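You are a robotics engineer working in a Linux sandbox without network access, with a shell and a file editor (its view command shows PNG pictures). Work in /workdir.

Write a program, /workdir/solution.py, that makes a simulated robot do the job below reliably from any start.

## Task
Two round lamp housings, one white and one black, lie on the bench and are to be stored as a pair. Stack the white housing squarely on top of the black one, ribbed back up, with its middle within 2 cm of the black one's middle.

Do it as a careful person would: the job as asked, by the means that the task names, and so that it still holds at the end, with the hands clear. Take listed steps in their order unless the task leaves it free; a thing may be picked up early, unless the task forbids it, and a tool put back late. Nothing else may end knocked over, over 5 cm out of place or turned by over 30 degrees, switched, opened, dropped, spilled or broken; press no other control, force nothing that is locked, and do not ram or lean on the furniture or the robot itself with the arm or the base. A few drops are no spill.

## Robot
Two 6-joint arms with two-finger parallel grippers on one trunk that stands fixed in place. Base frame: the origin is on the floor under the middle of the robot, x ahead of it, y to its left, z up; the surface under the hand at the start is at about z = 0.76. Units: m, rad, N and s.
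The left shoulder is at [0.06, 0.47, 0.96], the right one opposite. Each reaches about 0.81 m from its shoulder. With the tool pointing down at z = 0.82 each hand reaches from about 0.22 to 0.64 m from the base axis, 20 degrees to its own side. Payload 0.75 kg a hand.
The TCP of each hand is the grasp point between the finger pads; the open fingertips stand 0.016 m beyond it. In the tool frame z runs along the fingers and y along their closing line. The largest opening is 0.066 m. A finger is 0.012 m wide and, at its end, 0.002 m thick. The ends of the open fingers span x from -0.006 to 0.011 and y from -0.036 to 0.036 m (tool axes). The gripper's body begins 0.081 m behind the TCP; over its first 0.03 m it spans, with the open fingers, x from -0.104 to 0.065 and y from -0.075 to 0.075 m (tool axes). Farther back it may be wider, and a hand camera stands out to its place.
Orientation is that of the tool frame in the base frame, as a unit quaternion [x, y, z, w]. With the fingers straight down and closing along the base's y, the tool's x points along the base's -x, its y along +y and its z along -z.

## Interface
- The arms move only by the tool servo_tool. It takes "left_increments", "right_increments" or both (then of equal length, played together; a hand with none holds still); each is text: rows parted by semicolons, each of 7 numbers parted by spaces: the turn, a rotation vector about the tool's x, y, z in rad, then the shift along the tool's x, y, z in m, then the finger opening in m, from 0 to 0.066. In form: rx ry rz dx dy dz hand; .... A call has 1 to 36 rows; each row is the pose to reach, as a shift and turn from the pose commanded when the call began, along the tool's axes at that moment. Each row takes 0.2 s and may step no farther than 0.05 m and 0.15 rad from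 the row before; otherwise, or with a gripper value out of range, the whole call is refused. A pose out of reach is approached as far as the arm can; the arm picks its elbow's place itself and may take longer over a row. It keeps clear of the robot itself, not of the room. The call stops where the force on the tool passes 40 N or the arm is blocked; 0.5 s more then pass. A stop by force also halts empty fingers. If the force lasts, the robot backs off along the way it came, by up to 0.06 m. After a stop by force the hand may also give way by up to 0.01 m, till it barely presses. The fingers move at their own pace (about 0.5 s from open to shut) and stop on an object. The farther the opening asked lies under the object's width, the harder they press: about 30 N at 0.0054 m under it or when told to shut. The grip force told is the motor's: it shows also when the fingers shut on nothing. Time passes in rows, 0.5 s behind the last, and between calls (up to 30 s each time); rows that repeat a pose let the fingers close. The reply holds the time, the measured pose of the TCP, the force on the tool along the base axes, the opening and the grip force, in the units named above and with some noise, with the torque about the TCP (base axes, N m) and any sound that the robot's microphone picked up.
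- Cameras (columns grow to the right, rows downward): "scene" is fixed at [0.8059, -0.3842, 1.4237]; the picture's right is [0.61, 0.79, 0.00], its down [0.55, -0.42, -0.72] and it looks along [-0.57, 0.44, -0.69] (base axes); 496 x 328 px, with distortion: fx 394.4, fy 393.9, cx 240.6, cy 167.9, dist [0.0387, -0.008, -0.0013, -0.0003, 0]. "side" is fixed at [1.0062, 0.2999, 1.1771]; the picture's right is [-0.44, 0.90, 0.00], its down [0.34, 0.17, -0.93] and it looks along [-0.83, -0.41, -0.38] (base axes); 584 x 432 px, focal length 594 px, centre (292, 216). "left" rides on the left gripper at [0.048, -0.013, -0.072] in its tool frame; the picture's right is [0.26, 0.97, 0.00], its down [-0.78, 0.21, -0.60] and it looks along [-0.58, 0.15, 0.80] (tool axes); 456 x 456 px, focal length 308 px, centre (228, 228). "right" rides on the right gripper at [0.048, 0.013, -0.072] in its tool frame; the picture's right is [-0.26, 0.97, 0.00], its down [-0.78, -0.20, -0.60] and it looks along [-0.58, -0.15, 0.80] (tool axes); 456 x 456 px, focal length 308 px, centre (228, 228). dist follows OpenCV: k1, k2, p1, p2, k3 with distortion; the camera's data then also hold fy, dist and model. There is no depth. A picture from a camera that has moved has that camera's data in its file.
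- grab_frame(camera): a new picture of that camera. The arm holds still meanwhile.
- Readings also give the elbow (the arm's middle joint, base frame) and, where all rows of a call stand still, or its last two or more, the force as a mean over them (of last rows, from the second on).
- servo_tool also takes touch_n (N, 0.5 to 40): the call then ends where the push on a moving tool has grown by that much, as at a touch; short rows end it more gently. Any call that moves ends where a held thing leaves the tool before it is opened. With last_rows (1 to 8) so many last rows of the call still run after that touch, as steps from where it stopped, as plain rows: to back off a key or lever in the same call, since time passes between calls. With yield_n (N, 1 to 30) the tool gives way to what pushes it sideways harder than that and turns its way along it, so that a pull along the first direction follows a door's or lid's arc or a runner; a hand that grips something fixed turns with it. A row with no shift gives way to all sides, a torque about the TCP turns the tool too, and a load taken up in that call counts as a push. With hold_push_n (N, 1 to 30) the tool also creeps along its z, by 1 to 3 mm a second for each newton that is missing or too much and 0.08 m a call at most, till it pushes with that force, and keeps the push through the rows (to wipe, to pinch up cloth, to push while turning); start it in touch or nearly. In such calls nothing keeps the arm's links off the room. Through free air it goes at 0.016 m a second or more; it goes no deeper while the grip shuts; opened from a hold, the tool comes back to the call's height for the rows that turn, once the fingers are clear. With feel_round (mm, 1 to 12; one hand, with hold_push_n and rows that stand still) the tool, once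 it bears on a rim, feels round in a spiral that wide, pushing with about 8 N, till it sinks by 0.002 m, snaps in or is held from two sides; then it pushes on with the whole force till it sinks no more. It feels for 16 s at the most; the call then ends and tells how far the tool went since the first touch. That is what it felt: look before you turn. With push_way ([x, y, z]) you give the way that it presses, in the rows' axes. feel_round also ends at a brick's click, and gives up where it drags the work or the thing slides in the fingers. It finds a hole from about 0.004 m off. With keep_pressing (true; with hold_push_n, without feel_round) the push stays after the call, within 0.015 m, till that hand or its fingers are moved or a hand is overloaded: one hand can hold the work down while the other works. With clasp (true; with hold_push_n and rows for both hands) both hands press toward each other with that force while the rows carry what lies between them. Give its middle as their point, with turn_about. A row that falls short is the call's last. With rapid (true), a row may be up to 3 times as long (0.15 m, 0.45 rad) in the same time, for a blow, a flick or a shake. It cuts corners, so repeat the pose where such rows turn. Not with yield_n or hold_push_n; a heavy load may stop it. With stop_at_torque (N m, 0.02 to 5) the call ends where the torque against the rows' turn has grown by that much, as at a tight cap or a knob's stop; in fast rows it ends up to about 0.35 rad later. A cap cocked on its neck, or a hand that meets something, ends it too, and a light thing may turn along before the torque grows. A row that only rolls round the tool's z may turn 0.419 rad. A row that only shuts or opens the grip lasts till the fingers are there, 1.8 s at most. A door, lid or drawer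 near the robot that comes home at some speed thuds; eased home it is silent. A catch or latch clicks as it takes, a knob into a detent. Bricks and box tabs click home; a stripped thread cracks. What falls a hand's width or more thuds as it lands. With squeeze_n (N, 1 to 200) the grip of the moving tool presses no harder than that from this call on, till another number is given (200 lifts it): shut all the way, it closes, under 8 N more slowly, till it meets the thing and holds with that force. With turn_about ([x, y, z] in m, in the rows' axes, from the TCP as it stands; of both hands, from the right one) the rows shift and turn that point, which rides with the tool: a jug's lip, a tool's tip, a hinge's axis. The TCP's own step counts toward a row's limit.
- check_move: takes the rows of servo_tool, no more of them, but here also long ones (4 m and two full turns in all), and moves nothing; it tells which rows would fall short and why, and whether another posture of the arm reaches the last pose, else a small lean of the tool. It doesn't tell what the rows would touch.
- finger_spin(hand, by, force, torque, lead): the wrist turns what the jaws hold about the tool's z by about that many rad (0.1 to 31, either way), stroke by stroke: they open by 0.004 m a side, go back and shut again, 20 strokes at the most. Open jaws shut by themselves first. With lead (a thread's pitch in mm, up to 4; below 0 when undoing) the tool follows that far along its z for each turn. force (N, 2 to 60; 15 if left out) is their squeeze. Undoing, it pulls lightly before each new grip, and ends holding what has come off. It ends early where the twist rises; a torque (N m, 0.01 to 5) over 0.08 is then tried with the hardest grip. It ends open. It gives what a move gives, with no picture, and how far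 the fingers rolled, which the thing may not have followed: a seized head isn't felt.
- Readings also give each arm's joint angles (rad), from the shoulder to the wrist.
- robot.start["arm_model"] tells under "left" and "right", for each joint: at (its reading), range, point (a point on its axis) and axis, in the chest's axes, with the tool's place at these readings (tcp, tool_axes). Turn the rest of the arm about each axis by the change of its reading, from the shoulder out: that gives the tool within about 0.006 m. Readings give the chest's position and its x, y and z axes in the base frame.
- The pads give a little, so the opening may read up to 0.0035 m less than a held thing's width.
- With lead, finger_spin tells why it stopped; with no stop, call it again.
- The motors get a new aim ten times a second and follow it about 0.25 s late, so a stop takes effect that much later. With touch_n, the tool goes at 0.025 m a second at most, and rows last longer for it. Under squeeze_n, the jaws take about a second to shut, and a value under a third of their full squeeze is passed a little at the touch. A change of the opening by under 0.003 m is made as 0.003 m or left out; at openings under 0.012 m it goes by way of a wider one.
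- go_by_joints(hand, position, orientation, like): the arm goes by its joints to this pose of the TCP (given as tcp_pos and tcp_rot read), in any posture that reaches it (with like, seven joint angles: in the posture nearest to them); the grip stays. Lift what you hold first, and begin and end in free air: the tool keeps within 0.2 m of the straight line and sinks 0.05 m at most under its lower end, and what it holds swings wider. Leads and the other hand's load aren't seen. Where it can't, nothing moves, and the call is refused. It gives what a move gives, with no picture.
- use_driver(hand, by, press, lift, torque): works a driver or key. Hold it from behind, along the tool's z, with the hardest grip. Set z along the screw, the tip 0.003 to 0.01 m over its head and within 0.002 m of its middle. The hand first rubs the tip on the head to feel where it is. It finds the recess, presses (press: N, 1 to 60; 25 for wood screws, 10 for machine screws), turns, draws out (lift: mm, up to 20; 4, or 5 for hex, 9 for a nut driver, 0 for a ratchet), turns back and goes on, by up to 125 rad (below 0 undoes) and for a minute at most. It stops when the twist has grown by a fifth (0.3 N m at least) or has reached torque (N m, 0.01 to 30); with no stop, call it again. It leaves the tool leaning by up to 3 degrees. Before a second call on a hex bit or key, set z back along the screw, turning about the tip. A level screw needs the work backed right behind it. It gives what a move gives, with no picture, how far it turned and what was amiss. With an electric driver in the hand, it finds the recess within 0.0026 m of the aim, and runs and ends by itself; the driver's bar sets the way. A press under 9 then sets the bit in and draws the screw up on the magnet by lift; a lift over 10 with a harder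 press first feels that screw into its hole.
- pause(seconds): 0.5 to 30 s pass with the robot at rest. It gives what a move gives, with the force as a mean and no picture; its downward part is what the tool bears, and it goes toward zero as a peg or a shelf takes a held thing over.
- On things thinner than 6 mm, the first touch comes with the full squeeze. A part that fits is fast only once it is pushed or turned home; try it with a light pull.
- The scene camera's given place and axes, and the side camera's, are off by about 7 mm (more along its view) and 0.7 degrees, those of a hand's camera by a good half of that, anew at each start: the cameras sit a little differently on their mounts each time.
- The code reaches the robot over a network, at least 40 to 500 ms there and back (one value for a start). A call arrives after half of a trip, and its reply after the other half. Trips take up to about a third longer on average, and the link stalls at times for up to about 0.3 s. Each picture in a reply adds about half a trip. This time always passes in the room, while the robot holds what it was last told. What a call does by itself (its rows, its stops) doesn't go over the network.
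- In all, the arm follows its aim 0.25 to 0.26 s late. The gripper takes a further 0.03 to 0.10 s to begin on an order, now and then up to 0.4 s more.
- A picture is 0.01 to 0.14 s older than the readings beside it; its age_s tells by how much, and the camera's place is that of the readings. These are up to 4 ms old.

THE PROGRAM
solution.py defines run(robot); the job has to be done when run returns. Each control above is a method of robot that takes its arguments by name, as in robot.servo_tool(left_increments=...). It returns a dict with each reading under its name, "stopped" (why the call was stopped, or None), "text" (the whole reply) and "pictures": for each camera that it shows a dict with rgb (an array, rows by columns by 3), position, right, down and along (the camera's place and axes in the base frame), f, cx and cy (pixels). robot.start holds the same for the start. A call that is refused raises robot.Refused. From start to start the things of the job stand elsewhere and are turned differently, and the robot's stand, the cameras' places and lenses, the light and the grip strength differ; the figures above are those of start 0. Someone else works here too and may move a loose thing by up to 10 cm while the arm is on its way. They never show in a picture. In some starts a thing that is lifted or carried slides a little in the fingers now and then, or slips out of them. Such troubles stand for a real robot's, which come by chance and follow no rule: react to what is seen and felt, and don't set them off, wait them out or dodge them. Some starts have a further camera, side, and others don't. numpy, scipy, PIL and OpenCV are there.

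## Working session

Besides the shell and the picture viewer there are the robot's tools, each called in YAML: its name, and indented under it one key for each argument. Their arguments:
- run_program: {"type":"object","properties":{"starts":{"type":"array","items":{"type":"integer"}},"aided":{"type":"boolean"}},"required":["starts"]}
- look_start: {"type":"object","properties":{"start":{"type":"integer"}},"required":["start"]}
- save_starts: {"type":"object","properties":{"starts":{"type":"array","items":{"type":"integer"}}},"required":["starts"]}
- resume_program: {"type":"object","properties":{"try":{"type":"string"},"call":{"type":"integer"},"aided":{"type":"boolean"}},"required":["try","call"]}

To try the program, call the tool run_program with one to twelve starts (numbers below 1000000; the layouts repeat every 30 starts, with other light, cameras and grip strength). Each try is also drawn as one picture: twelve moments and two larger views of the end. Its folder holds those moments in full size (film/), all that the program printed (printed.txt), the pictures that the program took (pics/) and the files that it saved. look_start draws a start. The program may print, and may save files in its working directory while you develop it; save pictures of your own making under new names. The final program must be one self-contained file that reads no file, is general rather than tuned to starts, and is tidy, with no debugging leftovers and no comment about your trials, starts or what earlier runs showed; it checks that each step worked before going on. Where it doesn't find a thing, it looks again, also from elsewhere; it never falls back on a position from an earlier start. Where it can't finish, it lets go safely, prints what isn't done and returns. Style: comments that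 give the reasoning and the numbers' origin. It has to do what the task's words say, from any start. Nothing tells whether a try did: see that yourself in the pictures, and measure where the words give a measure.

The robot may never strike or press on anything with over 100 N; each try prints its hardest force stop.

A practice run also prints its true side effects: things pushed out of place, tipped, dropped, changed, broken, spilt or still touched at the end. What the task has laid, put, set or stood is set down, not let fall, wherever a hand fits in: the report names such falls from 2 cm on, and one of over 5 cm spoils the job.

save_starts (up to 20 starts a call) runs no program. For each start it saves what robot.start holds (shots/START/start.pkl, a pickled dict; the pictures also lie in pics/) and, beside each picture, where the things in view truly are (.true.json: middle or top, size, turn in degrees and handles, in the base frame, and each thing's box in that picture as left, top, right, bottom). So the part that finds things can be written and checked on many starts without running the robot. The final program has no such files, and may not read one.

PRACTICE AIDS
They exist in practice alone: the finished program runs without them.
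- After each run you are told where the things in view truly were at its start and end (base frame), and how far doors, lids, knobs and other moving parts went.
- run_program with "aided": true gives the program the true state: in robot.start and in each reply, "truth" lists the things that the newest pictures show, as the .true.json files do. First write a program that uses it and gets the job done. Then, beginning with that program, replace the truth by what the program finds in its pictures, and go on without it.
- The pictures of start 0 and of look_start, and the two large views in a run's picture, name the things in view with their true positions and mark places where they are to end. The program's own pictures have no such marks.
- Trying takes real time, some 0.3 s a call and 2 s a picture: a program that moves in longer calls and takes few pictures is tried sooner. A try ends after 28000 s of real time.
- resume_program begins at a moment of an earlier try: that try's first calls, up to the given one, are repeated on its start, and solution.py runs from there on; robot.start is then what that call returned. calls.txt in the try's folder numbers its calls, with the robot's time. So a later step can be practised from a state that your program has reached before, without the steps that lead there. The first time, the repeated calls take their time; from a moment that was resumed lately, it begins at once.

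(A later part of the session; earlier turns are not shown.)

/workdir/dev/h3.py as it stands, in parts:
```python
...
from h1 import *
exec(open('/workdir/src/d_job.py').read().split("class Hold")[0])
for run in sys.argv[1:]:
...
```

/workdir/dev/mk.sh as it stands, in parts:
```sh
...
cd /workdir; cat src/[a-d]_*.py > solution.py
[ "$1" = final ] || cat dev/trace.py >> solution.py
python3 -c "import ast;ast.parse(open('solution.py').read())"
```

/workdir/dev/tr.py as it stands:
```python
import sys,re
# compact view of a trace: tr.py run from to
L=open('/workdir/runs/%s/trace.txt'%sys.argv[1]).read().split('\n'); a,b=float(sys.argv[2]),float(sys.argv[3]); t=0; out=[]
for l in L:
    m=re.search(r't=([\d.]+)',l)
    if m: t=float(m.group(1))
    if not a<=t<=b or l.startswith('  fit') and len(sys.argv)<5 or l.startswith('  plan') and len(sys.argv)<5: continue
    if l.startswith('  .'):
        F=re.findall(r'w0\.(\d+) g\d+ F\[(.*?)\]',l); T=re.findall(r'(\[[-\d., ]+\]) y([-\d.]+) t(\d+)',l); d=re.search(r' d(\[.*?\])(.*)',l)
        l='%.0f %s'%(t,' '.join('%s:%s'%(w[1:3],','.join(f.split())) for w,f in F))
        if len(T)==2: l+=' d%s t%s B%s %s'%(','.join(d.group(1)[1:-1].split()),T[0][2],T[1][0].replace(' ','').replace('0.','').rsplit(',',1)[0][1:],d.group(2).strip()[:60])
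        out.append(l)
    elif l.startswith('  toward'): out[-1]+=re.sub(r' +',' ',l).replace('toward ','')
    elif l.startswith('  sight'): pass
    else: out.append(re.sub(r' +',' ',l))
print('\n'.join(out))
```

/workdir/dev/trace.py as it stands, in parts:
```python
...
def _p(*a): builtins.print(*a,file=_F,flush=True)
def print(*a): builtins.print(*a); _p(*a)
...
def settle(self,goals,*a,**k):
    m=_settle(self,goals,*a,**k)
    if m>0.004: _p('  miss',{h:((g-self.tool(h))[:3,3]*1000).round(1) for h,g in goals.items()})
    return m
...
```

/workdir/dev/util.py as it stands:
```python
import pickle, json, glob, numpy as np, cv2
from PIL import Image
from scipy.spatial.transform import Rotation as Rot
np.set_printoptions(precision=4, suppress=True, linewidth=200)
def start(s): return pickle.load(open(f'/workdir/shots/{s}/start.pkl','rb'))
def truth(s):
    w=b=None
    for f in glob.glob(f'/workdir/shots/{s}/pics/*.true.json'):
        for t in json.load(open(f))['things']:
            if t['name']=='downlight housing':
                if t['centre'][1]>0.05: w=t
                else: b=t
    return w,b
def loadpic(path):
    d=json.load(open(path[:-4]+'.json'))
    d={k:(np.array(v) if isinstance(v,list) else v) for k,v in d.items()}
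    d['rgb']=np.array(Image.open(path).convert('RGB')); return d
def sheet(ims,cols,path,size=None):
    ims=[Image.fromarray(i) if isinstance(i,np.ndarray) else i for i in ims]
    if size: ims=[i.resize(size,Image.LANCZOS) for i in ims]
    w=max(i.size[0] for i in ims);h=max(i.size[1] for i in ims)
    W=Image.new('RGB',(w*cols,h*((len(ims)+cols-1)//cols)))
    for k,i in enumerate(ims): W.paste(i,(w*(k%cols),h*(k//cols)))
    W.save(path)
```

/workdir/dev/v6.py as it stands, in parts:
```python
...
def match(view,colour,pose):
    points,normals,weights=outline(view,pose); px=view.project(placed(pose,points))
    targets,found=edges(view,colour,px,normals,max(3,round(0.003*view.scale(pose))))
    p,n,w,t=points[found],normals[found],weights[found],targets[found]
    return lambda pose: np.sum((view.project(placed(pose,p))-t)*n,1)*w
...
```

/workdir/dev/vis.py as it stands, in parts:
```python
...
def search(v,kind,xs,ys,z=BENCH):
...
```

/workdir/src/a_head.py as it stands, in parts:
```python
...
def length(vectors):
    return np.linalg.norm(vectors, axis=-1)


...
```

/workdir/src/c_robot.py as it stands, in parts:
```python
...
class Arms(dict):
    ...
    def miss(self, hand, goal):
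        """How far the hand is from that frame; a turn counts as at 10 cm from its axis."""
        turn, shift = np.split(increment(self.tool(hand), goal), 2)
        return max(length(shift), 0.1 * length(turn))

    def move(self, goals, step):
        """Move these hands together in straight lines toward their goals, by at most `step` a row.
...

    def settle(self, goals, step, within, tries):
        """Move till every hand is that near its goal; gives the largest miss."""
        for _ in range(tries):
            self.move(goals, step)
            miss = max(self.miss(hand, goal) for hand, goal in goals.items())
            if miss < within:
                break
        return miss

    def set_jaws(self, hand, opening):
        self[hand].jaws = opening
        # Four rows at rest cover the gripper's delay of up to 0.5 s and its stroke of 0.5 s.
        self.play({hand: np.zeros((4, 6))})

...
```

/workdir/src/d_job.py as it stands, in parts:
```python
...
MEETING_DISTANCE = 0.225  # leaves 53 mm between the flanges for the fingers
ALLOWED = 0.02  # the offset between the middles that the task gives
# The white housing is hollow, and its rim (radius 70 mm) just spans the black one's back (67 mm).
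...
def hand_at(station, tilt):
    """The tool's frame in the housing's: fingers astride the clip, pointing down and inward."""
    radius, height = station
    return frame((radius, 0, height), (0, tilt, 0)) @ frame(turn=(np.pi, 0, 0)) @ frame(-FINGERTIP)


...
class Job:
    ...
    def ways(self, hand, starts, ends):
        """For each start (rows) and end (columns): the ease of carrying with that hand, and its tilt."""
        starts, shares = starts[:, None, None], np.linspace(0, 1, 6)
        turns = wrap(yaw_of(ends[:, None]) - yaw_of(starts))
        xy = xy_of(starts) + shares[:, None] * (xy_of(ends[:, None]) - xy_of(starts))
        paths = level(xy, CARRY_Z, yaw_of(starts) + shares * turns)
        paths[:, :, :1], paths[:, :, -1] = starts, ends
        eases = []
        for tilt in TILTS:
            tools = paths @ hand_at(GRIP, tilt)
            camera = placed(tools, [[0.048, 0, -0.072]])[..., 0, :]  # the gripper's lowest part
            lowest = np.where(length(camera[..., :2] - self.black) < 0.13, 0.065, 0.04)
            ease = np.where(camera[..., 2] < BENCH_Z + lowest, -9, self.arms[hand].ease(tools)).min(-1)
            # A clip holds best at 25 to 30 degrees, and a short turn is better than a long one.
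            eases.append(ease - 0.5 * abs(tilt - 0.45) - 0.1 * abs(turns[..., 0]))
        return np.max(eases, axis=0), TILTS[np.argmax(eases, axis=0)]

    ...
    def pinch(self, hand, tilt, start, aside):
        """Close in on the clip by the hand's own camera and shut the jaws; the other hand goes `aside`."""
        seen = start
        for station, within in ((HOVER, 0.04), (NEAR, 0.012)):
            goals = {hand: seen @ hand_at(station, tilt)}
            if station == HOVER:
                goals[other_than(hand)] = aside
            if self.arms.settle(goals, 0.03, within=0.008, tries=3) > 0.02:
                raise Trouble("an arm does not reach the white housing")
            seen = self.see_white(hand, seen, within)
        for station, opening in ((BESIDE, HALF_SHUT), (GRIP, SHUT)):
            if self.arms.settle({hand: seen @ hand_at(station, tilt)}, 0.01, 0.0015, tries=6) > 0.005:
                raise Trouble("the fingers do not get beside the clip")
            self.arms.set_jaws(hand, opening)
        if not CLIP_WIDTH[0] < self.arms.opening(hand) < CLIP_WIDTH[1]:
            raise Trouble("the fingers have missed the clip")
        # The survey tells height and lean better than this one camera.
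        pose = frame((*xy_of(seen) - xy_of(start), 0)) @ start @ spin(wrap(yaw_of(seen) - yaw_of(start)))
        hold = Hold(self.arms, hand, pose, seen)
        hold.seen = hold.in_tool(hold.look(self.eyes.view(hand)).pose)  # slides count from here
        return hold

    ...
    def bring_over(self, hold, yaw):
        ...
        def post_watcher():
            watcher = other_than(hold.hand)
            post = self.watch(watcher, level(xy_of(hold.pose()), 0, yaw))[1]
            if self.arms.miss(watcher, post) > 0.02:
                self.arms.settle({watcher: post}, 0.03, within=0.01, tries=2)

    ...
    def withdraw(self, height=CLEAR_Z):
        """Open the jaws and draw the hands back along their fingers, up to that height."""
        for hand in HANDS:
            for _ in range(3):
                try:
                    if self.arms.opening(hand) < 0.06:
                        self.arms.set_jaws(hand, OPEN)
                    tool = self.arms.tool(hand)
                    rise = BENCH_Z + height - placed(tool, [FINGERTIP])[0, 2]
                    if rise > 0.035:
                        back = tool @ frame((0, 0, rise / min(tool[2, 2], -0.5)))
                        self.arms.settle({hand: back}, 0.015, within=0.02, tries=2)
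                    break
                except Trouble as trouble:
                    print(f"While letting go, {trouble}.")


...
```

```bash
cd /workdir; cat dev/p1.py; cd dev; python3 p1.py > /tmp/p_before.txt; cd ..; python3 - <<'E'
p='src/d_job.py'; s=open(p).read()
s=s.replace("""            lowest = np.where(length(camera[..., :2] - self.black) < 0.13, 0.065, 0.04)
""","""            obstacles = [camera[..., 0] < PLINTH_X, length(camera[..., :2] - self.black) < 0.13]
            lowest = np.select(obstacles, [0.1, 0.065], 0.04)
""")
s=s.replace("""ALLOWED = 0.02 ""","""PLINTH_X = 0.22  # nearer than this, a hand's camera has to stay over the robot's own plinth
ALLOWED = 0.02 """)
open(p,'w').write(s)
E
cd dev; python3 p1.py > /tmp/p_after.txt; cat /tmp/p_after.txt; diff /tmp/p_before.txt /tmp/p_after.txt
```

```text
from util import *
import glob,time
exec(''.join(open(f).read() for f in sorted(glob.glob('/workdir/src/[a-d]_*.py'))))
class R: pass
def show(j):
    out=''
    for _ in range(3):
        hand,tilt,a,b=j.plan()
        path=np.array([between(a,b,k) for k in np.linspace(0,1,5)]); we,wt=j.watch(other_than(hand),b)
        out+=' %s t%.0f %.0f>%.0f e%.1f w%.1f'%(hand[0],np.degrees(tilt),np.degrees(yaw_of(a)),np.degrees(yaw_of(b)),j.arms[hand].ease(path@hand_at(GRIP,tilt)).min(),we)
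        if b[2,3]>0.78: break
        out+=' @%.2f,%.2f;'%tuple(xy_of(b)); j.white=b
    return out
for s in range(30):
    r=R(); r.start=start(s); tw,tb=truth(s)
    j=Job(r); W=j.white=level(tw['centre'][:2],0,np.radians(tw['yaw'])); j.black=np.array(tb['centre'][:2]); t0=time.time()
    out='%2d'%s+show(j); dt=time.time()-t0
    j.white=level(j.black,STACK_Z,2.0); out+=' | again'+show(j)
    j.white=W; j.black=j.black+[0.05,-0.085]
    print(out,'| moved',show(j),'%.1fs'%dt)
 0 l t20 140>120 e0.7 w1.0 | again r t25 -65>-70 e1.0 w1.0 | moved  l t15 140>120 e1.0 w1.0 @0.43,-0.03; r t25 -60>-60 e1.0 w0.9 0.4s
 1 l t20 140>140 e1.0 w1.0 | again r t25 -65>-70 e1.0 w1.0 | moved  l t20 140>120 e0.9 w1.0 @0.40,0.03; r t25 -60>-60 e1.0 w1.0 0.4s
 2 l t15 140>140 e0.9 w1.0 | again r t25 -65>-70 e1.0 w1.0 | moved  l t45 140>90 e0.9 w1.0 0.4s
 3 l t15 140>130 e1.0 w0.8 | again r t25 -65>-70 e1.0 w1.0 | moved  l t15 140>80 e1.0 w1.0 @0.51,0.06; r t25 -100>-100 e1.0 w0.8 0.4s
 4 l t20 140>100 e1.0 w1.0 @0.47,0.05; r t25 -80>-80 e1.0 w1.0 | again r t25 -65>-70 e1.0 w1.0 | moved  l t20 140>100 e0.9 w1.0 @0.52,-0.04; r t25 -80>-70 e1.0 w0.6 0.7s
 5 l t15 140>140 e1.0 w1.0 | again r t25 -65>-70 e1.0 w1.0 | moved  l t15 140>130 e1.0 w1.0 @0.37,0.00; r t25 -50>-50 e1.0 w1.0 0.4s
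 6 l t15 140>140 e0.9 w0.8 | again r t25 -65>-70 e1.0 w1.0 | moved  l t45 140>90 e1.0 w1.0 0.4s
 7 l t20 140>100 e1.0 w1.0 @0.47,0.05; r t30 -80>-80 e0.9 w1.0 | again r t25 -65>-70 e1.0 w1.0 | moved  l t20 140>100 e0.9 w1.0 @0.52,-0.03; r t30 -80>-70 e1.0 w0.6 0.7s
 8 l t15 140>140 e0.9 w0.9 | again r t25 -65>-70 e1.0 w1.0 | moved  l t45 140>90 e1.0 w1.0 0.4s
 9 l t15 140>120 e0.9 w1.0 | again r t25 -65>-70 e1.0 w1.0 | moved  l t15 140>130 e1.0 w1.0 @0.40,-0.01; r t25 -50>-50 e1.0 w0.9 0.4s
10 l t20 140>140 e0.6 w1.0 | again r t25 -65>-70 e1.0 w1.0 | moved  l t20 140>120 e0.9 w1.0 0.4s
11 l t20 140>100 e1.0 w1.0 @0.46,0.03; r t25 -80>-80 e1.0 w0.9 | again r t25 -65>-70 e1.0 w1.0 | moved  l t20 140>110 e1.0 w1.0 @0.51,-0.05; r t30 -70>-70 e0.8 w0.6 0.7s
12 l t20 140>120 e0.7 w1.0 | again r t25 -65>-70 e1.0 w1.0 | moved  l t20 140>100 e1.0 w1.0 @0.50,0.01; r t30 -80>-80 e1.0 w0.8 0.4s
13 l t20 140>140 e1.0 w0.8 | again r t25 -65>-70 e1.0 w1.0 | moved  l t20 140>90 e1.0 w1.0 @0.50,0.03; r t25 -90>-90 e1.0 w0.8 0.3s
14 l t15 140>110 e0.9 w1.0 | again r t25 -65>-70 e1.0 w1.0 | moved  l t15 140>140 e1.0 w1.0 @0.36,-0.03; r t25 -40>-40 e1.0 w0.8 0.3s
15 l t20 140>120 e0.9 w1.0 | again r t25 -65>-70 e1.0 w1.0 | moved  l t20 140>130 e1.0 w1.0 @0.42,-0.03; r t25 -50>-50 e1.0 w0.9 0.4s
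16 l t20 140>120 e0.6 w1.0 | again r t25 -65>-70 e1.0 w1.0 | moved  l t30 140>100 e0.8 w1.0 @0.53,-0.06; r t25 -80>-80 e1.0 w0.9 0.3s
17 l t15 140>140 e0.8 w1.0 | again r t25 -65>-70 e1.0 w0.9 | moved  l t20 140>130 e0.5 w1.0 0.4s
18 l t15 140>140 e0.9 w0.8 | again r t25 -65>-70 e1.0 w1.0 | moved  l t45 140>90 e0.8 w1.0 0.4s
19 l t15 140>140 e1.0 w0.8 | again r t25 -65>-70 e1.0 w1.0 | moved  l t15 140>100 e1.0 w1.0 @0.46,0.04; r t25 -80>-80 e1.0 w0.9 0.4s
20 l t20 140>100 e1.0 w1.0 @0.44,0.06; r t25 -80>-80 e1.0 w1.0 | again r t25 -65>-70 e1.0 w1.0 | moved  l t20 140>110 e1.0 w1.0 @0.49,-0.03; r t30 -70>-70 e1.0 w0.7 0.7s
21 l t20 140>100 e1.0 w1.0 @0.45,0.07; r t30 -80>-80 e1.0 w1.0 | again r t25 -65>-70 e1.0 w1.0 | moved  l t20 140>100 e1.0 w1.0 @0.50,-0.02; r t25 -80>-70 e1.0 w0.7 0.7s
22 l t20 140>110 e1.0 w1.0 @0.43,0.03; r t25 -70>-70 e1.0 w1.0 | again r t25 -65>-70 e1.0 w1.0 | moved  l t20 140>110 e1.0 w1.0 @0.48,-0.05; r t25 -70>-70 e1.0 w0.6 0.7s
23 l t20 140>90 e1.0 w1.0 @0.47,0.09; r t30 -90>-90 e1.0 w1.0 | again r t25 -65>-70 e1.0 w1.0 | moved  l t20 140>90 e1.0 w1.0 @0.52,0.00; r t25 -90>-70 e1.0 w0.7 0.7s
24 l t15 140>140 e1.0 w0.8 | again r t25 -65>-70 e1.0 w1.0 | moved  l t15 140>100 e1.0 w1.0 @0.45,0.09; l t30 100>110 e1.0 w1.0 0.4s
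25 l t15 140>130 e1.0 w1.0 @0.37,0.03; r t25 -50>-50 e1.0 w1.0 | again r t25 -65>-70 e1.0 w1.0 | moved  l t15 140>130 e1.0 w1.0 @0.42,-0.05; r t25 -50>-50 e1.0 w0.7 0.7s
26 l t20 140>120 e0.6 w1.0 | again r t25 -65>-70 e1.0 w1.0 | moved  l t20 140>100 e1.0 w1.0 @0.51,0.01; r t30 -80>-80 e0.9 w0.8 0.4s
27 l t20 140>90 e1.0 w1.0 @0.47,0.07; r t25 -90>-90 e1.0 w0.9 | again r t25 -65>-70 e1.0 w1.0 | moved  l t20 140>100 e1.0 w1.0 @0.52,-0.01; r t30 -80>-70 e1.0 w0.7 0.7s
28 l t20 140>120 e1.0 w1.0 @0.41,-0.00; r t25 -60>-60 e1.0 w1.0 | again r t25 -65>-70 e1.0 w1.0 | moved  l t20 140>120 e1.0 w1.0 @0.46,-0.09; r t25 -60>-60 e1.0 w0.6 0.7s
29 l t15 140>140 e1.0 w1.0 | again r t25 -65>-70 e1.0 w1.0 | moved  l t15 140>110 e1.0 w1.0 @0.44,0.03; r t25 -70>-70 e1.0 w1.0 0.4s
12c12
< 11 l t20 140>100 e1.0 w1.0 @0.46,0.03; r t25 -80>-80 e1.0 w0.9 | again r t25 -65>-70 e1.0 w1.0 | moved  l t20 140>110 e1.0 w1.0 @0.51,-0.05; r t30 -70>-70 e0.8 w0.6 0.8s
---
> 11 l t20 140>100 e1.0 w1.0 @0.46,0.03; r t25 -80>-80 e1.0 w0.9 | again r t25 -65>-70 e1.0 w1.0 | moved  l t20 140>110 e1.0 w1.0 @0.51,-0.05; r t30 -70>-70 e0.8 w0.6 0.7s
14,15c14,15
< 13 l t20 140>140 e1.0 w0.8 | again r t25 -65>-70 e1.0 w1.0 | moved  l t20 140>90 e1.0 w1.0 @0.50,0.03; r t25 -90>-90 e1.0 w0.8 0.4s
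< 14 l t15 140>110 e0.9 w1.0 | again r t25 -65>-70 e1.0 w1.0 | moved  l t15 140>140 e1.0 w1.0 @0.36,-0.03; r t25 -40>-40 e1.0 w0.8 0.4s
---
> 13 l t20 140>140 e1.0 w0.8 | again r t25 -65>-70 e1.0 w1.0 | moved  l t20 140>90 e1.0 w1.0 @0.50,0.03; r t25 -90>-90 e1.0 w0.8 0.3s
> 14 l t15 140>110 e0.9 w1.0 | again r t25 -65>-70 e1.0 w1.0 | moved  l t15 140>140 e1.0 w1.0 @0.36,-0.03; r t25 -40>-40 e1.0 w0.8 0.3s
17c17
< 16 l t20 140>120 e0.6 w1.0 | again r t25 -65>-70 e1.0 w1.0 | moved  l t30 140>100 e0.8 w1.0 @0.53,-0.06; r t25 -80>-80 e1.0 w0.9 0.4s
---
> 16 l t20 140>120 e0.6 w1.0 | again r t25 -65>-70 e1.0 w1.0 | moved  l t30 140>100 e0.8 w1.0 @0.53,-0.06; r t25 -80>-80 e1.0 w0.9 0.3s
```

```bash
cd /workdir; python3 - <<'E'
p='src/c_robot.py'; s=open(p).read()
old=s[s.index("    def settle(self"):s.index("    def set_jaws")]
new='''    def settle(self, goals, step, limits):
        """Move once for each limit, till every hand is that near its goal; False if none is met.

        The limits are to widen, as an arm near its full stretch hunts round its goal by some mm.
        """
        for limit in limits:
            self.move(goals, step)
            if all(self.miss(hand, goal) < limit for hand, goal in goals.items()):
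                return True
        return False

'''
s=s.replace(old,new); open(p,'w').write(s)
p='src/d_job.py'; s=open(p).read()
s=s.replace("if self.arms.settle(goals, 0.03, within=0.008, tries=3) > 0.02:","if not self.arms.settle(goals, 0.03, limits=(0.008, 0.01, 0.015, 0.02)):")
s=s.replace("if self.arms.settle({hand: seen @ hand_at(station, tilt)}, 0.01, 0.0015, tries=6) > 0.005:","if not self.arms.settle({hand: seen @ hand_at(station, tilt)}, 0.01, np.linspace(0.0015, 0.005, 10)):")
s=s.replace("self.arms.settle({watcher: post}, 0.03, within=0.01, tries=2)","self.arms.settle({watcher: post}, 0.03, limits=(0.01, 0.02))")
s=s.replace("self.arms.settle({hand: back}, 0.015, within=0.02, tries=2)","self.arms.settle({hand: back}, 0.015, limits=(0.02, 0.03))")
open(p,'w').write(s)
p='dev/trace.py'; s=open(p).read()
s=s.replace("""    if m>0.004: _p('  miss',""","""    if max(self.miss(h,g) for h,g in goals.items())>0.004: _p('  miss',""")
open(p,'w').write(s)
p='dev/h4.py'; s=open(p).read()
s=s.replace("re.search(r'w0\\.06',L[i-2])","re.search(r'w0\\.0[26]',L[i-2])")
open(p,'w').write(s)
E
grep -n settle src/*; dev/mk.sh; cd dev; python3 h4.py 020_start14 020_start8
```

```text
src/c_robot.py:121:    def settle(self, goals, step, limits):
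src/d_job.py:313:            if not self.arms.settle(goals, 0.03, limits=(0.008, 0.01, 0.015, 0.02)):
src/d_job.py:317:            if not self.arms.settle({hand: seen @ hand_at(station, tilt)}, 0.01, np.linspace(0.0015, 0.005, 10)):
src/d_job.py:371:                self.arms.settle({watcher: post}, 0.03, limits=(0.01, 0.02))
src/d_job.py:415:                        self.arms.settle({hand: back}, 0.015, limits=(0.02, 0.03))
0 020_start14 l /020_left.png r 79.7 z 14.5 tilt 14 ('0.0126', '33') sag [1.1, 1.0] [1.1] [-1.1  2.1  1. ] 34/41
1 020_start14 r 108_right.png r 78.3 z 17.1 tilt 23 ('0.0126', '33') sag [-1.5, -1.5] [-2.3] [ 5.2 -1.3 -4.9] 36/50
2 020_start8 l /021_left.png r 76.7 z 17.3 tilt 39 ('0.0125', '26') sag [-0.0, 0.0] [0.8] [ 6.2 -5.  -1.5] 44/60
```

run_program:
  starts: [20,25]
  aided: true

```text
start 20: the program ran to its end; ended at 257 s after 187 calls; force stops 4, the hardest at 40 N; side effects: housing was pushed out of place; picture: runs/023_start20/film.png
truly, at the start (base frame, m): downlight housing middle [0.568, 0.222, 0.781], turned 140.0 degrees; downlight housing middle [0.437, -0.167, 0.78], turned 120.0 degrees; spring clip middle [0.398, -0.098, 0.783], turned to -0.0 degrees (shut 0.0, open 145.0); spring clip middle [0.476, -0.236, 0.783], turned to -0.0 degrees (shut 0.0, open 145.0); spring clip middle [0.508, 0.273, 0.785], turned to -0.0 degrees (shut 0.0, open 145.0); spring clip middle [0.629, 0.171, 0.783], turned to -0.0 degrees (shut 0.0, open 145.0)
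truly, at the end (base frame, m): downlight housing middle [0.421, -0.38, 0.819], turned 101.0 degrees; downlight housing middle [0.421, -0.38, 0.78], turned 126.0 degrees; spring clip middle [0.436, -0.458, 0.822], turned to -0.0 degrees (shut 0.0, open 145.0); spring clip middle [0.468, -0.443, 0.783], turned to -0.0 degrees (shut 0.0, open 145.0); polybag middle [0.475, -0.646, 0.76]; spring clip middle [0.406, -0.302, 0.822], turned to -0.0 degrees (shut 0.0, open 145.0); spring clip middle [0.374, -0.316, 0.783], turned to -0.0 degrees (shut 0.0, open 145.0); polybag middle [0.78, -0.626, 0.76]; check scale middle [0.435, -0.9, 0.769], turned -90.0 degrees; count key middle [0.676, -0.845, 0.818], slid to -0.0 (shut 0.0, open 0.007)
truly, parts that move: spring clip turns from 0 (shut) to 145 (open) degrees: -0 at the start, -0 to -0 on the way, -0 at the end; spring clip turns from 0 (shut) to 145 (open) degrees: -0 at the start, -0 to -0 on the way, -0 at the end; spring clip turns from 0 (shut) to 145 (open) degrees: -0 at the start, -0 to -0 on the way, -0 at the end; spring clip turns from 0 (shut) to 145 (open) degrees: -0 at the start, -0 to -0 on the way, -0 at the end; spring clip turns from 0 (shut) to 145 (open) degrees: -0 at the start, -0 to -0 on the way, -0 at the end; spring clip turns from 0 (shut) to 145 (open) degrees: 0.6 at the start, 0.6 to 0.6 on the way, 0.6 at the end; spring clip turns from 0 (shut) to 145 (open) degrees: -0 at the start, -0 to -0 on the way, -0 at the end; spring clip turns from 0 (shut) to 145 (open) degrees: -0 at the start, -0 to -0 on the way, -0 at the end
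The left hand carries the white housing beside the black one.
The left hand carries the white housing onto the black one.
Setting it down, as a move did not run to its end: stopped in row 7 (left hand): the force on the tool passed its limit at 40 N (the readings are from after the stop); the commanded pose is now the measured one.
The right hand carries the white housing onto the black one.
Looking again, as a move did not run to its end: stopped in row 6 (right hand): the held thing left the tool; the commanded pose is now the measured one.
The right hand carries the white housing onto the black one.
Done: the white housing lies on the black one, 0 mm off its middle and 0 degrees off level.

start 25: the program ran to its end; ended at 162 s after 117 calls; force stops 0; side effects: none; picture: runs/023_start25/film.png
truly, at the start (base frame, m): downlight housing middle [0.468, 0.122, 0.781], turned 140.0 degrees; downlight housing middle [0.369, -0.191, 0.78], turned -32.0 degrees; spring clip middle [0.436, -0.233, 0.783], turned to -0.0 degrees (shut 0.0, open 145.0); spring clip middle [0.302, -0.149, 0.783], turned to -0.0 degrees (shut 0.0, open 145.0); spring clip middle [0.408, 0.173, 0.785], turned to -0.0 degrees (shut 0.0, open 145.0); spring clip middle [0.529, 0.071, 0.783], turned to -0.0 degrees (shut 0.0, open 145.0)
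truly, at the end (base frame, m): downlight housing middle [0.37, -0.194, 0.817], turned 130.0 degrees; downlight housing middle [0.368, -0.191, 0.78], turned -33.0 degrees; spring clip middle [0.421, -0.255, 0.818], turned to -0.0 degrees (shut 0.0, open 145.0); spring clip middle [0.319, -0.133, 0.823], turned to -0.0 degrees (shut 0.0, open 145.0); spring clip middle [0.435, -0.233, 0.783], turned to -0.0 degrees (shut 0.0, open 145.0); spring clip middle [0.301, -0.148, 0.783], turned to -0.0 degrees (shut 0.0, open 145.0)
truly, parts that move: spring clip turns from 0 (shut) to 145 (open) degrees: -0 at the start, -0 to -0 on the way, -0 at the end; spring clip turns from 0 (shut) to 145 (open) degrees: -0 at the start, -0 to -0 on the way, -0 at the end; spring clip turns from 0 (shut) to 145 (open) degrees: -0 at the start, -0 to -0 on the way, -0 at the end; spring clip turns from 0 (shut) to 145 (open) degrees: -0 at the start, -0 to -0 on the way, -0 at the end; spring clip turns from 0 (shut) to 145 (open) degrees: -0 at the start, -0 to -0 on the way, -0 at the end; spring clip turns from 0 (shut) to 145 (open) degrees: -0 at the start, -0 to -0 on the way, -0 at the end; spring clip turns from 0 (shut) to 145 (open) degrees: -0 at the start, -0 to -0 on the way, -0 at the end; spring clip turns from 0 (shut) to 145 (open) degrees: -0 at the start, -0 to -0 on the way, -0 at the end
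The left hand carries the white housing beside the black one.
The right hand carries the white housing onto the black one.
Done: the white housing lies on the black one, 3 mm off its middle and 2 degrees off level.
```

View /workdir/runs/023_start20/film.png

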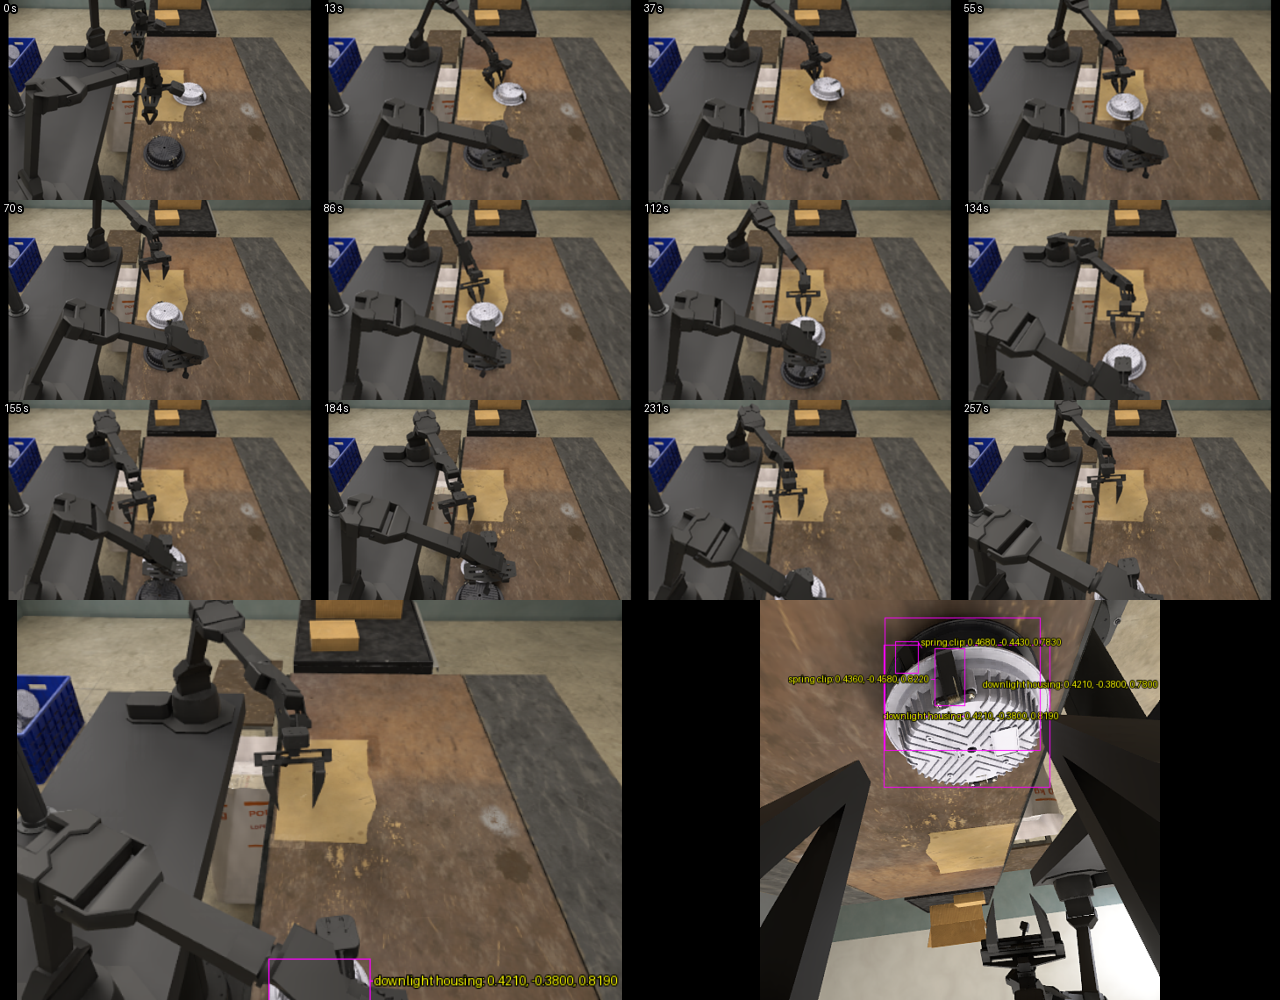

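```bash
cd /workdir; grep " plan" runs/023_start20/trace.txt; python3 dev/tr.py 023_start20 50 175 | cut -c1-140
```

```text
  plan ('left', 20, '[0.5653 0.2202 0.76  ] lean [-0.  0.] yaw 139', '[0.4396 0.0479 0.76  ] lean [-0.  0.] yaw 110')
  plan ('left', 45, '[0.4442 0.0485 0.76  ] lean [-0.  0.] yaw 111', '[ 0.4443 -0.1627  0.8113] lean [-0.  0.] yaw 90')
  plan ('right', 25, '[ 0.4475 -0.2164  0.7628] lean [-1.8 -0.2] yaw -89', '[ 0.4283 -0.3768  0.8113] lean [-0.  0.] yaw -70')
  plan ('right', 25, '[ 0.4344 -0.2634  0.7842] lean [-14.3   2.3] yaw -81', '[ 0.4228 -0.3907  0.8113] lean [-0.  0.] yaw -80')
50 12:-8,6,-4 d39,271,52 t3 B437,-167  off [ 1.3 3.7 -1.1] lean [-0. -0.2] L[-11 33]
 inhand [ 0.2 -0.4 -1.5] [-2.3 -0.3] 39/45
53 12:-9,6,-6 d20,244,52 t3 B437,-167  off [ 0.2 0.6 -1.6] lean [0.2 0.1] L[-8 33]
 inhand [ 0.3 -0.4 -1.2] [-2.4 -0.3] 36/44
55 12:-11,7,-4 d3,222,56 t3 B437,-167  off [1.8 2.6 2.8] lean [ 0.1 -0.3] L[-15 33]
 inhand [-0.1 -0.6 -1.5] [-2.2 -0.4] 34/45
 rel 1 [ 4.8 220.6 54.4] [-1. 2.5]
58 12:10,-8,-3 d6,218,14 t1 B437,-167  off [ 4.1 -3.7 4.3] lean [-0.5 -0.1] L[-9 33]
60 12:4,-2,-3 d3,220,10 t1 B437,-167  off [ 1.2 -1.8 0.6] lean [ 0. -0.2] L[-9 35]
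62 12:10,-7,-3 d1,221,3 t1 B437,-167  off [-1.3 -0.3 0.7] lean [ 0.1 -0.1] L[-9 35]
64 12:3,-3,-3 d1,221,3 t1 B437,-167  off [-0.9 -0.1 0.7] lean [-0.1 -0. ] L[-11 35]
65 65:7,-4,-2 d2,222,1 t0 B437,-167 
68 65:3,-3,0 d2,222,1 t0 B437,-167 
 look_round (True, '[0.4442 0.0485 0.76 ] lean [-0. 0.] yaw -69', array([ 0.4443, -0.1627]), '[0.439, 0.055, 0.781] y109.0 t0 [0.437, -0.167
The left hand carries the white housing onto the black one.
73 65:7,-4,-2 65:16,2,-3 d2,222,1 t0 B437,-167 
75 65:7,-6,-2 65:10,1,0 d2,222,1 t0 B437,-167 
 see_white [0.4436 0.0625 0.7606] lean [-0. -2.4] yaw 110
77 65:-1,-1,0 d2,222,1 t0 B437,-167 
 see_white [0.4393 0.0635 0.7569] lean [ 2. -1.2] yaw 112
80 65:-2,4,-1 d2,222,1 t0 B437,-167 
81 65:-4,5,-2 d2,222,1 t0 B437,-167 
83 65:-5,4,-2 d2,222,1 t0 B437,-167 
85 22:-3,3,-2 d2,222,1 t0 B437,-167 
86 22:-1,3,0 d2,222,1 t0 B437,-167 
88 22:-3,4,1 d2,222,1 t0 B437,-167 
90 12:-6,5,1 d2,222,1 t0 B437,-167 
92 12:-1,-1,-4 d1,221,8 t0 B437,-167  off [ 0.5 -0.3 -4.9] lean [0.3 0. ] L[-10 35]
93 12:3,-2,-5 d0,221,11 t0 B437,-167  off [-0.3 -0.8 -1.4] lean [0.3 0.1] L[-10 34]
96 12:1,-2,-3 d0,223,49 t1 B437,-167  off [ 1.6 -0. -0.1] lean [-0.3 -0.2] L[-10 34]
 inhand [ 0.6 0.4 -0.2] [-0.1 1.7] 43/54
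99 12:-6,5,-3 d-3,196,41 t4 B437,-167  off [-2.4 4.8 -5. ] lean [0.2 0.4] L[-8 34]
100 12:0,2,-2 d-1,193,45 t4 B437,-167  off [-0.7 0.8 -0.8] lean [0.3 0. ] L[-8 34]
 inhand [0.3 0. 0.1] [-0.2 1.8] 52/55
103 12:-1,1,-2 d0,163,45 t4 B437,-167  off [ 0.5 2.1 -0.1] lean [-0.2 0. ] L[-8 34]
 inhand [-0.1 0.1 0.6] [-0.2 1.9] 48/55
106 12:-8,7,-3 d1,151,40 t5 B436,-183  off [ 1. 4.2 -2.8] lean [0.4 0.2] L[-7 34]
107 12:-4,5,-2 d1,150,42 t6 B436,-186  off [ 0.3 -0.3 0.6] lean [-0. -0.2] L[-7 34]
 inhand [ 0.3 -0.7 -2. ] [-0.5 0.5] 52/56
110 12:-6,7,-2 d5,151,41 t5 B432,-216  off [ 0. 2.4 -1.5] lean [ 0.3 -0.1] L[-6 34]
 inhand [ 0.7 -0.9 -3. ] [-0.6 -0.2] 50/58
112 12:-8,10,-1 d7,150,41 t6 B432,-246  off [1.7 1.8 0.4] lean [-0. 0.1] L[-6 34]
 inhand [ 1.2 -1.2 -4.6] [-0.7 -1.4] 49/57
115 12:-13,12,-2 d11,150,41 t6 B428,-278  off [0.4 1.7 0.2] lean [0. 0.] L[-5 34]
 inhand [ 1.6 -1.3 -5.5] [-0.8 -2.1] 37/58
118 12:-2,4,-1 d14,149,41 t5 B426,-308  off [1.2 1.6 0.2] lean [0.3 0.1] L[ 0 34]
 inhand [ 1.3 -1.8 -6. ] [-0.9 -2.4] 40/58
 rel 1 [ 18. 157.2 27.8] [0.4 0.2]
122 65:7,-1,-2 d14,149,41 t6 B426,-309 
 inhand [ 1.3 -1.9 -6.2] [-0.9 -2.5] 43/58
125 12:-11,15,0 d15,150,39 t4 B421,-346  off [-0.4 1.9 -2.1] lean [ 0.3 -0.1] L[ 0 34]
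 inhand [ 0.5 -1.5 -4.6] [-0.9 -0.9] 40/57
127 12:-13,15,0 d14,147,48 t9 B421,-37 stopped in row 7 (left hand): the force on the tool passed i
Setting it down, as a move did not run to its end: stopped in row 7 (left hand): the force on the tool passed its limit at 40 N (the reading
 inhand [ 5.2 0.5 -11.1] [ 0.2 -4.7] 38/59
 rel 1 [ 15.8 150.6 38.1] [ 3.4 -0.3]
 inhand [ 3.2 0.9 -24.4] [0.3 1.9] 40/54
130 12:12,-13,1 d15,157,25 t14 B42,-374 stopped in row 3 (left hand): the force on the tool passed i
131 12:15,-18,-1 d15,158,23 t13 B42,-376 stopped in row 3 (left hand): the force on the tool passed i
132 12:9,-11,-1 d17,158,27 t16 B42,-376 stopped in row 4 (left hand): the force on the tool passed i
134 65:9,-10,-2 d17,162,2 t1 B42,-377 
137 65:7,-9,-2 d17,162,2 t1 B42,-377 
 miss {'left': array([0.7, 1.7, 4.9])}
 rel 3 [ 19.2 160.4 2.8] [-1.8 -0.2]
 look_round (True, '[ 0.4475 -0.2164 0.7628] lean [-1.8 -0.2] yaw -89', array([ 0.4283, -0.3768]), '[0.437, -0.215, 0.782] y88.0 t1 [0.42, -
The right hand carries the white housing onto the black one.
142 65:-6,-2,-1 65:-8,14,0 d17,162,2 t1 B42,-377 
144 65:-5,-2,-2 65:-11,22,-2 d17,162,2 t1 B42,-377 
 miss {'right': array([0.5, 1.2, 1.7]), 'left': array([-1.6, -1. , -8.4])}
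 see_white [ 0.4431 -0.213 0.7685] lean [-0.1 -0.7] yaw -92
146 65:9,1,2 d17,162,2 t1 B42,-377 
 miss {'right': array([-3.8, -1.1, -5. ])}
 see_white [ 0.4434 -0.2152 0.7678] lean [ 0. -0.6] yaw -92
148 65:6,3,0 d17,162,2 t1 B42,-377 
150 65:-1,0,1 d17,162,2 t1 B42,-377 
152 65:5,1,1 d17,162,2 t1 B42,-377 
153 65:-5,0,3 d17,163,2 t1 B419,-378 
155 22:-5,0,3 d16,164,2 t1 B421,-379 
156 22:-2,0,-1 d16,164,2 t1 B421,-379 
158 22:6,1,0 d16,165,2 t1 B421,-38 
160 22:4,-1,-2 d16,166,2 t1 B421,-38 
161 22:-2,-2,-1 d16,168,2 t1 B421,-38 
163 22:-9,-2,-3 d16,168,2 t1 B421,-38 
165 12:-1,-1,0 d16,168,2 t1 B421,-38 
167 12:-2,0,-7 d16,168,9 t2 B421,-38  off [-0.6 0.4 -5. ] lean [-1.7 0. ] L[-10 35]
168 12:-7,0,-4 d16,167,12 t2 B421,-38  off [-1. -0.5 -1.5] lean [-1.8 -0. ] L[-10 34]
171 12:-6,-1,-4 d16,166,48 t0 B421,-38  off [-1. -0.5 -2.1] lean [-0.1 -0.1] L[-10 32]
 inhand [-0.2 0.8 -1.2] [0.5 1.2] 34/42
173 12:-9,-4,-4 d17,164,50 t1 B421,-38  off [ 0.9 -1.5 -1.1] lean [ 0.1 -0.1] L[-10 33]
175 12:-8,0,-6 d11,137,48 t2 B421,-38  off [-1.6 4. -2.8] lean [0.1 0.3] L[-3 33]
```

```bash
cd /workdir; python3 dev/tr.py 023_start20 55 56 x | cut -c1-140; echo; python3 dev/tr.py 023_start20 118 123 x | cut -c1-140; echo; python3 dev/tr.py 023_start20 175 190 | cut -c1-140; ls runs/019_start8; cat runs/019_start8/printed.txt; grep -c . runs/023_start20/calls.txt
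```

```text
55 12:-11,7,-4 d3,222,56 t3 B437,-167  off [1.8 2.6 2.8] lean [ 0.1 -0.3] L[-15 33]
 fit left#40 white [0.4399 0.0499 0.8218] lean [-2.4 -0.1] yaw 110 34/45
 fit left#40 white [0.4399 0.05 0.8219] lean [-2.4 -0.1] yaw 110 36/45
 fit left#40 white [0.4399 0.05 0.8219] lean [-2.4 -0.2] yaw 110 36/45
 fit left#40 white [0.4398 0.05 0.8219] lean [-2.5 -0. ] yaw 110 35/44
 inhand [-0.1 -0.6 -1.5] [-2.2 -0.4] 34/45
 fit right#41 white [0.4484 0.0543 0.8341] lean [2.2 1.8] yaw 110 81/86
 fit right#41 white [0.4484 0.0545 0.8341] lean [2.3 1.8] yaw 110 79/85
 fit right#41 white [0.4484 0.0543 0.8341] lean [2.2 1.8] yaw 110 80/85
 fit right#41 black [ 0.4444 -0.1628 0.7672] lean [ 3.2 -0.7] yaw 0 96/103
 fit right#41 black [ 0.4444 -0.1627 0.7672] lean [ 3.2 -0.7] yaw 0 94/103
 fit right#41 black [ 0.4444 -0.1628 0.7672] lean [ 3.2 -0.7] yaw 0 96/103
 rel 1 [ 4.8 220.6 54.4] [-1. 2.5]

122 65:7,-1,-2 d14,149,41 t6 B426,-309 
 fit left#88 white [ 0.4432 -0.1619 0.8069] lean [ 2.7 -1.7] yaw 90 43/58
 fit left#88 white [ 0.4432 -0.1619 0.8069] lean [ 2.7 -1.7] yaw 90 42/58
 fit left#88 white [ 0.4432 -0.162 0.807 ] lean [ 2.5 -1.7] yaw 90 40/58
 fit left#88 white [ 0.4432 -0.1619 0.8069] lean [ 2.6 -1.7] yaw 90 41/58
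 inhand [ 1.3 -1.9 -6.2] [-0.9 -2.5] 43/58

176 12:-4,-1,-4 d13,135,51 t2 B421,-38  off [-0.1 2. 0. ] lean [0.2 0.1] L[-3 33]
 inhand [-0.1 0.5 -2.1] [-0.2 0.9] 33/44
179 00:1,-1,0 d13,131,22 t15 B421,-38 stopped in row 6 (right hand): the held thing left the tool;
Looking again, as a move did not run to its end: stopped in row 6 (right hand): the held thing left the tool; the commanded pose is now the 
180 65:0,-1,0 d13,131,22 t15 B421,-38 
183 65:-5,0,-4 d13,131,22 t15 B421,-38 
 miss {'right': array([ 2.5, -2.8, 6.1])}
 rel 3 [ 11.5 127.3 24.2] [-14.3 2.3]
 look_round (True, '[ 0.4344 -0.2634 0.7842] lean [-14.3 2.3] yaw -81', array([ 0.4228, -0.3907]), '[0.434, -0.249, 0.802] y98.0 t15 [0.421,
The right hand carries the white housing onto the black one.
188 65:0,0,-2 65:-3,4,1 d13,131,22 t15 B421,-38 
 miss {'right': array([-0.2, 3.9, 3.4]), 'left': array([ 4.1, -1.1, 1.9])}
 see_white [ 0.436 -0.2475 0.7877] lean [-12.6 1.8] yaw -82
190 65:2,0,0 d13,131,22 t15 B421,-38 
 miss {'right': array([-2.3, 0.6, -5.2])}
 see_white [ 0.436 -0.2493 0.7866] lean [-11.7 1.8] yaw -82
calls.txt
film
film.png
log.pkl
pics
printed.txt
solution.py
trace.txt
The left hand carries the white housing onto the black one.
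Looking again, as a move did not run to its end: stopped in row 4 (left hand): the held thing left the tool; the commanded pose is now the measured one.
The left hand carries the white housing onto the black one.
Putting it back, as a move did not run to its end: row 1 steps farther than a row can; nothing moved.
Looking again, as a move did not run to its end: row 1 steps farther than a row can; nothing moved.
The right hand carries the white housing onto the black one.
Done: the white housing lies on the black one, 1 mm off its middle and 0 degrees off level.
187
```

```bash
cd /workdir; python3 dev/tr.py 023_start20 117 121 x | cut -c1-140; grep -n "grab_frame" runs/023_start20/calls.txt | awk '$2>117 && $2<123'; ls runs/023_start20/pics | tr '\n' ' ' | cut -c1-900
```

```text
118 12:-2,4,-1 d14,149,41 t5 B426,-308  off [1.2 1.6 0.2] lean [0.3 0.1] L[ 0 34]
 fit left#84 white [ 0.4433 -0.1613 0.8066] lean [ 2.7 -1.6] yaw 90 40/58
 fit left#84 white [ 0.4432 -0.1614 0.8066] lean [ 2.7 -1.7] yaw 90 39/58
 fit left#84 white [ 0.4433 -0.1613 0.8066] lean [ 2.7 -1.7] yaw 90 42/58
 fit left#84 white [ 0.4433 -0.1613 0.8066] lean [ 2.8 -1.6] yaw 90 40/58
 inhand [ 1.3 -1.8 -6. ] [-0.9 -2.4] 40/58
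 fit right#85 white [ 0.4487 -0.1573 0.8083] lean [ 7. -0.8] yaw 90 66/76
 fit right#85 white [ 0.4487 -0.1573 0.8081] lean [ 6.9 -0.9] yaw 90 66/75
 fit right#85 white [ 0.4487 -0.1571 0.808 ] lean [ 7. -0.8] yaw 90 67/76
 fit right#85 black None from [ 0.44 -0.2878 0.7419] lean [ 6.4 -0.9] yaw -0
 fit right#85 black [ 0.4315 -0.31 0.7619] lean [ 6.5 -1. ] yaw -0 21/37
 fit right#85 black [ 0.4348 -0.3078 0.7664] lean [ 6.9 16.7] yaw 0 17/33
 rel 1 [ 18. 157.2 27.8] [0.4 0.2]
84:84 117.7 s grab_frame
85:85 117.9 s grab_frame
88:88 122.1 s grab_frame
000_left.json 000_left.png 000_right.json 000_right.png 000_scene.json 000_scene.png 000_side.json 000_side.png 001_left.json 001_left.png 002_right.json 002_right.png 003_scene.json 003_scene.png 004_side.json 004_side.png 007_left.json 007_left.png 009_left.json 009_left.png 020_left.json 020_left.png 028_left.json 028_left.png 032_left.json 032_left.png 035_left.json 035_left.png 038_left.json 038_left.png 041_left.json 041_left.png 044_left.json 044_left.png 046_left.json 046_left.png 048_left.json 048_left.png 050_right.json 050_right.png 059_left.json 059_left.png 060_right.json 060_right.png 061_scene.json 061_scene.png 062_side.json 062_side.png 066_left.json 066_left.png 068_left.json 068_left.png 078_left.json 078_left.png 083_left.json 083_left.png 087_left.json 087_left.png 089_left.json 089_left.png 093_left.json 093_left.png 095_left.json 095_left.png 098_left.json 098_left
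```

```bash
cd /workdir; cat > dev/s1.py <<'E'
import re,glob,sys,numpy as np
for f in sorted(sum([glob.glob('/workdir/runs/%s*/trace.txt'%a) for a in sys.argv[1:]],[])):
    L=open(f).read().split('\n')
    for i,l in enumerate(L):
        if l.startswith('  rel') and L[i+1].startswith('  sight'):
            m=re.match(r'  rel (\d) \[(.*?)\] \[(.*?)\]',l); n=int(m.group(1)); r=np.array(m.group(2).split(),float); ln=np.array(m.group(3).split(),float)
            d=re.search(r' d\[(.*?)\]',L[i+1]); 
            if not d: continue
            d=np.array(d.group(1).split(),float); t=re.search(r' t(\d+)',L[i+1]).group(1)
            best={}; j=i-1
            while L[j].startswith(('  fit','  inhand','  mount')):
                k=re.match(r'  fit (\w+)#\d+ (\w+) \[.* (\d+)/(\d+)',L[j])
                if k: key=k.group(1)[0]+k.group(2)[0]; best[key]=max(best.get(key,0),int(k.group(3)))
                j-=1
            if n==1 or np.hypot(*d[:2])>20: print(f[14:26],n,'d',d,'err',(r-d+[0,0,-1]).round(),'lean %.1f vs %s'%(np.hypot(*ln),t),best)
E
python3 dev/s1.py 017 018 019 020 023
```

```text
017_start4/t 1 d [11. -3. 54.] err [ 0.  2. -2.] lean 2.3 vs 3 {'rb': 42, 'rw': 31}
017_start4/t 1 d [ 0. -2. 47.] err [ 0.  2. -4.] lean 3.3 vs 3 {'rb': 42, 'rw': 31}
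017_start4/t 1 d [ 1.  0. 42.] err [-0.  2. -3.] lean 0.3 vs 0 {'rb': 42, 'rw': 31}
019_start8/t 2 d [ 0. 25. 58.] err [-3.  0.  0.] lean 4.2 vs 3 {'rb': 56, 'rw': 29, 'lb': 35, 'lw': 41}
020_start14/ 1 d [ 12. 226.  48.] err [ 11. -13.   2.] lean 5.2 vs 6 {'rb': 78, 'rw': 33, 'lw': 36}
023_start20/ 1 d [  3. 222.  56.] err [ 2. -1. -3.] lean 2.7 vs 3 {'rb': 96, 'rw': 81, 'lw': 36}
023_start20/ 1 d [ 14. 150.  41.] err [  4.   7. -14.] lean 0.4 vs 5 {'rb': 21, 'rw': 67, 'lw': 42}
023_start20/ 1 d [ 13. 150.  37.] err [3. 1. 0.] lean 3.4 vs 3 {'rb': 59, 'rw': 97, 'lw': 38}
023_start25/ 1 d [ -4. 224.  55.] err [ 9. -8.  0.] lean 0.6 vs 2 {'rb': 99, 'rw': 45, 'lw': 32}
```

```bash
cd /workdir; cat > dev/s2.py <<'E'
# lowest rim over the black one while crossing
import re,glob,sys,numpy as np
for f in sorted(sum([glob.glob('/workdir/runs/%s*/trace.txt'%a) for a in sys.argv[1:]],[])):
    L=open(f).read().split('\n'); out=[]; B=[]
    for i,l in enumerate(L):
        if l.startswith('  .') and L[i+1].startswith('  toward'):
            d=re.search(r' d\[(.*?)\]',l)
            if not d: continue
            d=np.array(d.group(1).split(),float); t=int(re.search(r' t(\d+)',l).group(1))
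            if 25<np.hypot(*d[:2])<165 and d[2]>30: out.append('%d/%d'%(d[2],t))
        T=re.findall(r'\[([-\d., ]+)\] y',l)
        if len(T)==2: B.append([float(x) for x in T[1].split(',')][:2])
    B=np.array(B)
    print(f[14:26],' '.join(out),'| black moved %.0f'%(1000*np.hypot(*(B[-1]-B[0]))) if len(B) else '')
E
python3 dev/s2.py 017 018 019 020 023
```

```text
Traceback (most recent call last):
  File "/workdir/dev/s2.py", line 12, in <module>
    if len(T)==2: B.append([float(x) for x in T[1].split(',')][:2])
                            ~~~~~^^^
ValueError: could not convert string to float: '-0.  0.'
```

```bash
cd /workdir; sed -i 's/    if len(T)==2: B.append/    if len(T)==2 and l.startswith("  ."): B.append/' dev/s2.py; python3 dev/s2.py 017 018 019 020 023
```

```text
017_start4/t 56/2 55/3 52/3 53/3 | black moved 0
017_start6/t 56/2 51/2 56/2 | black moved 0
018_start3/t 53/2 56/1 53/1 52/1 | black moved 0
019_start10/ 55/1 55/1 57/1 55/1 | black moved 0
019_start11/ 54/2 55/2 55/2 52/2 53/2 | black moved 4
019_start13/ 50/1 52/1 52/1 50/1 | black moved 0
019_start14/ 48/3 53/3 56/4 58/4 81/3 79/3 56/4 56/4 71/3 66/3 55/2 52/2 57/2 52/2 | black moved 4
019_start15/ 53/2 53/2 55/2 | black moved 0
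019_start16/  
019_start18/ 55/1 55/1 58/1 56/2 | black moved 0
019_start19/ 54/1 54/1 54/1 54/1 | black moved 0
019_start5/t 54/1 54/1 57/0 54/1 | black moved 0
019_start7/t 52/0 54/2 55/2 53/1 | black moved 0
019_start8/t 56/1 57/0 56/1 57/0 33/21 37/20 61/4 56/4 | black moved 12
019_start9/t 51/3 53/3 52/4 53/3 | black moved 9
020_start14/ 59/1 56/1 62/1 60/1 59/1 58/1 | black moved 0
020_start8/t 43/3 46/3 44/3 43/2 43/2 | black moved 0
023_start20/ 45/4 40/5 42/6 41/5 41/6 41/6 41/5 39/4 50/1 48/2 51/2 31/15 50/1 49/0 51/1 49/2 48/2 | black moved 214
023_start25/ 56/2 53/2 53/2 55/2 54/2 | black moved 1
```

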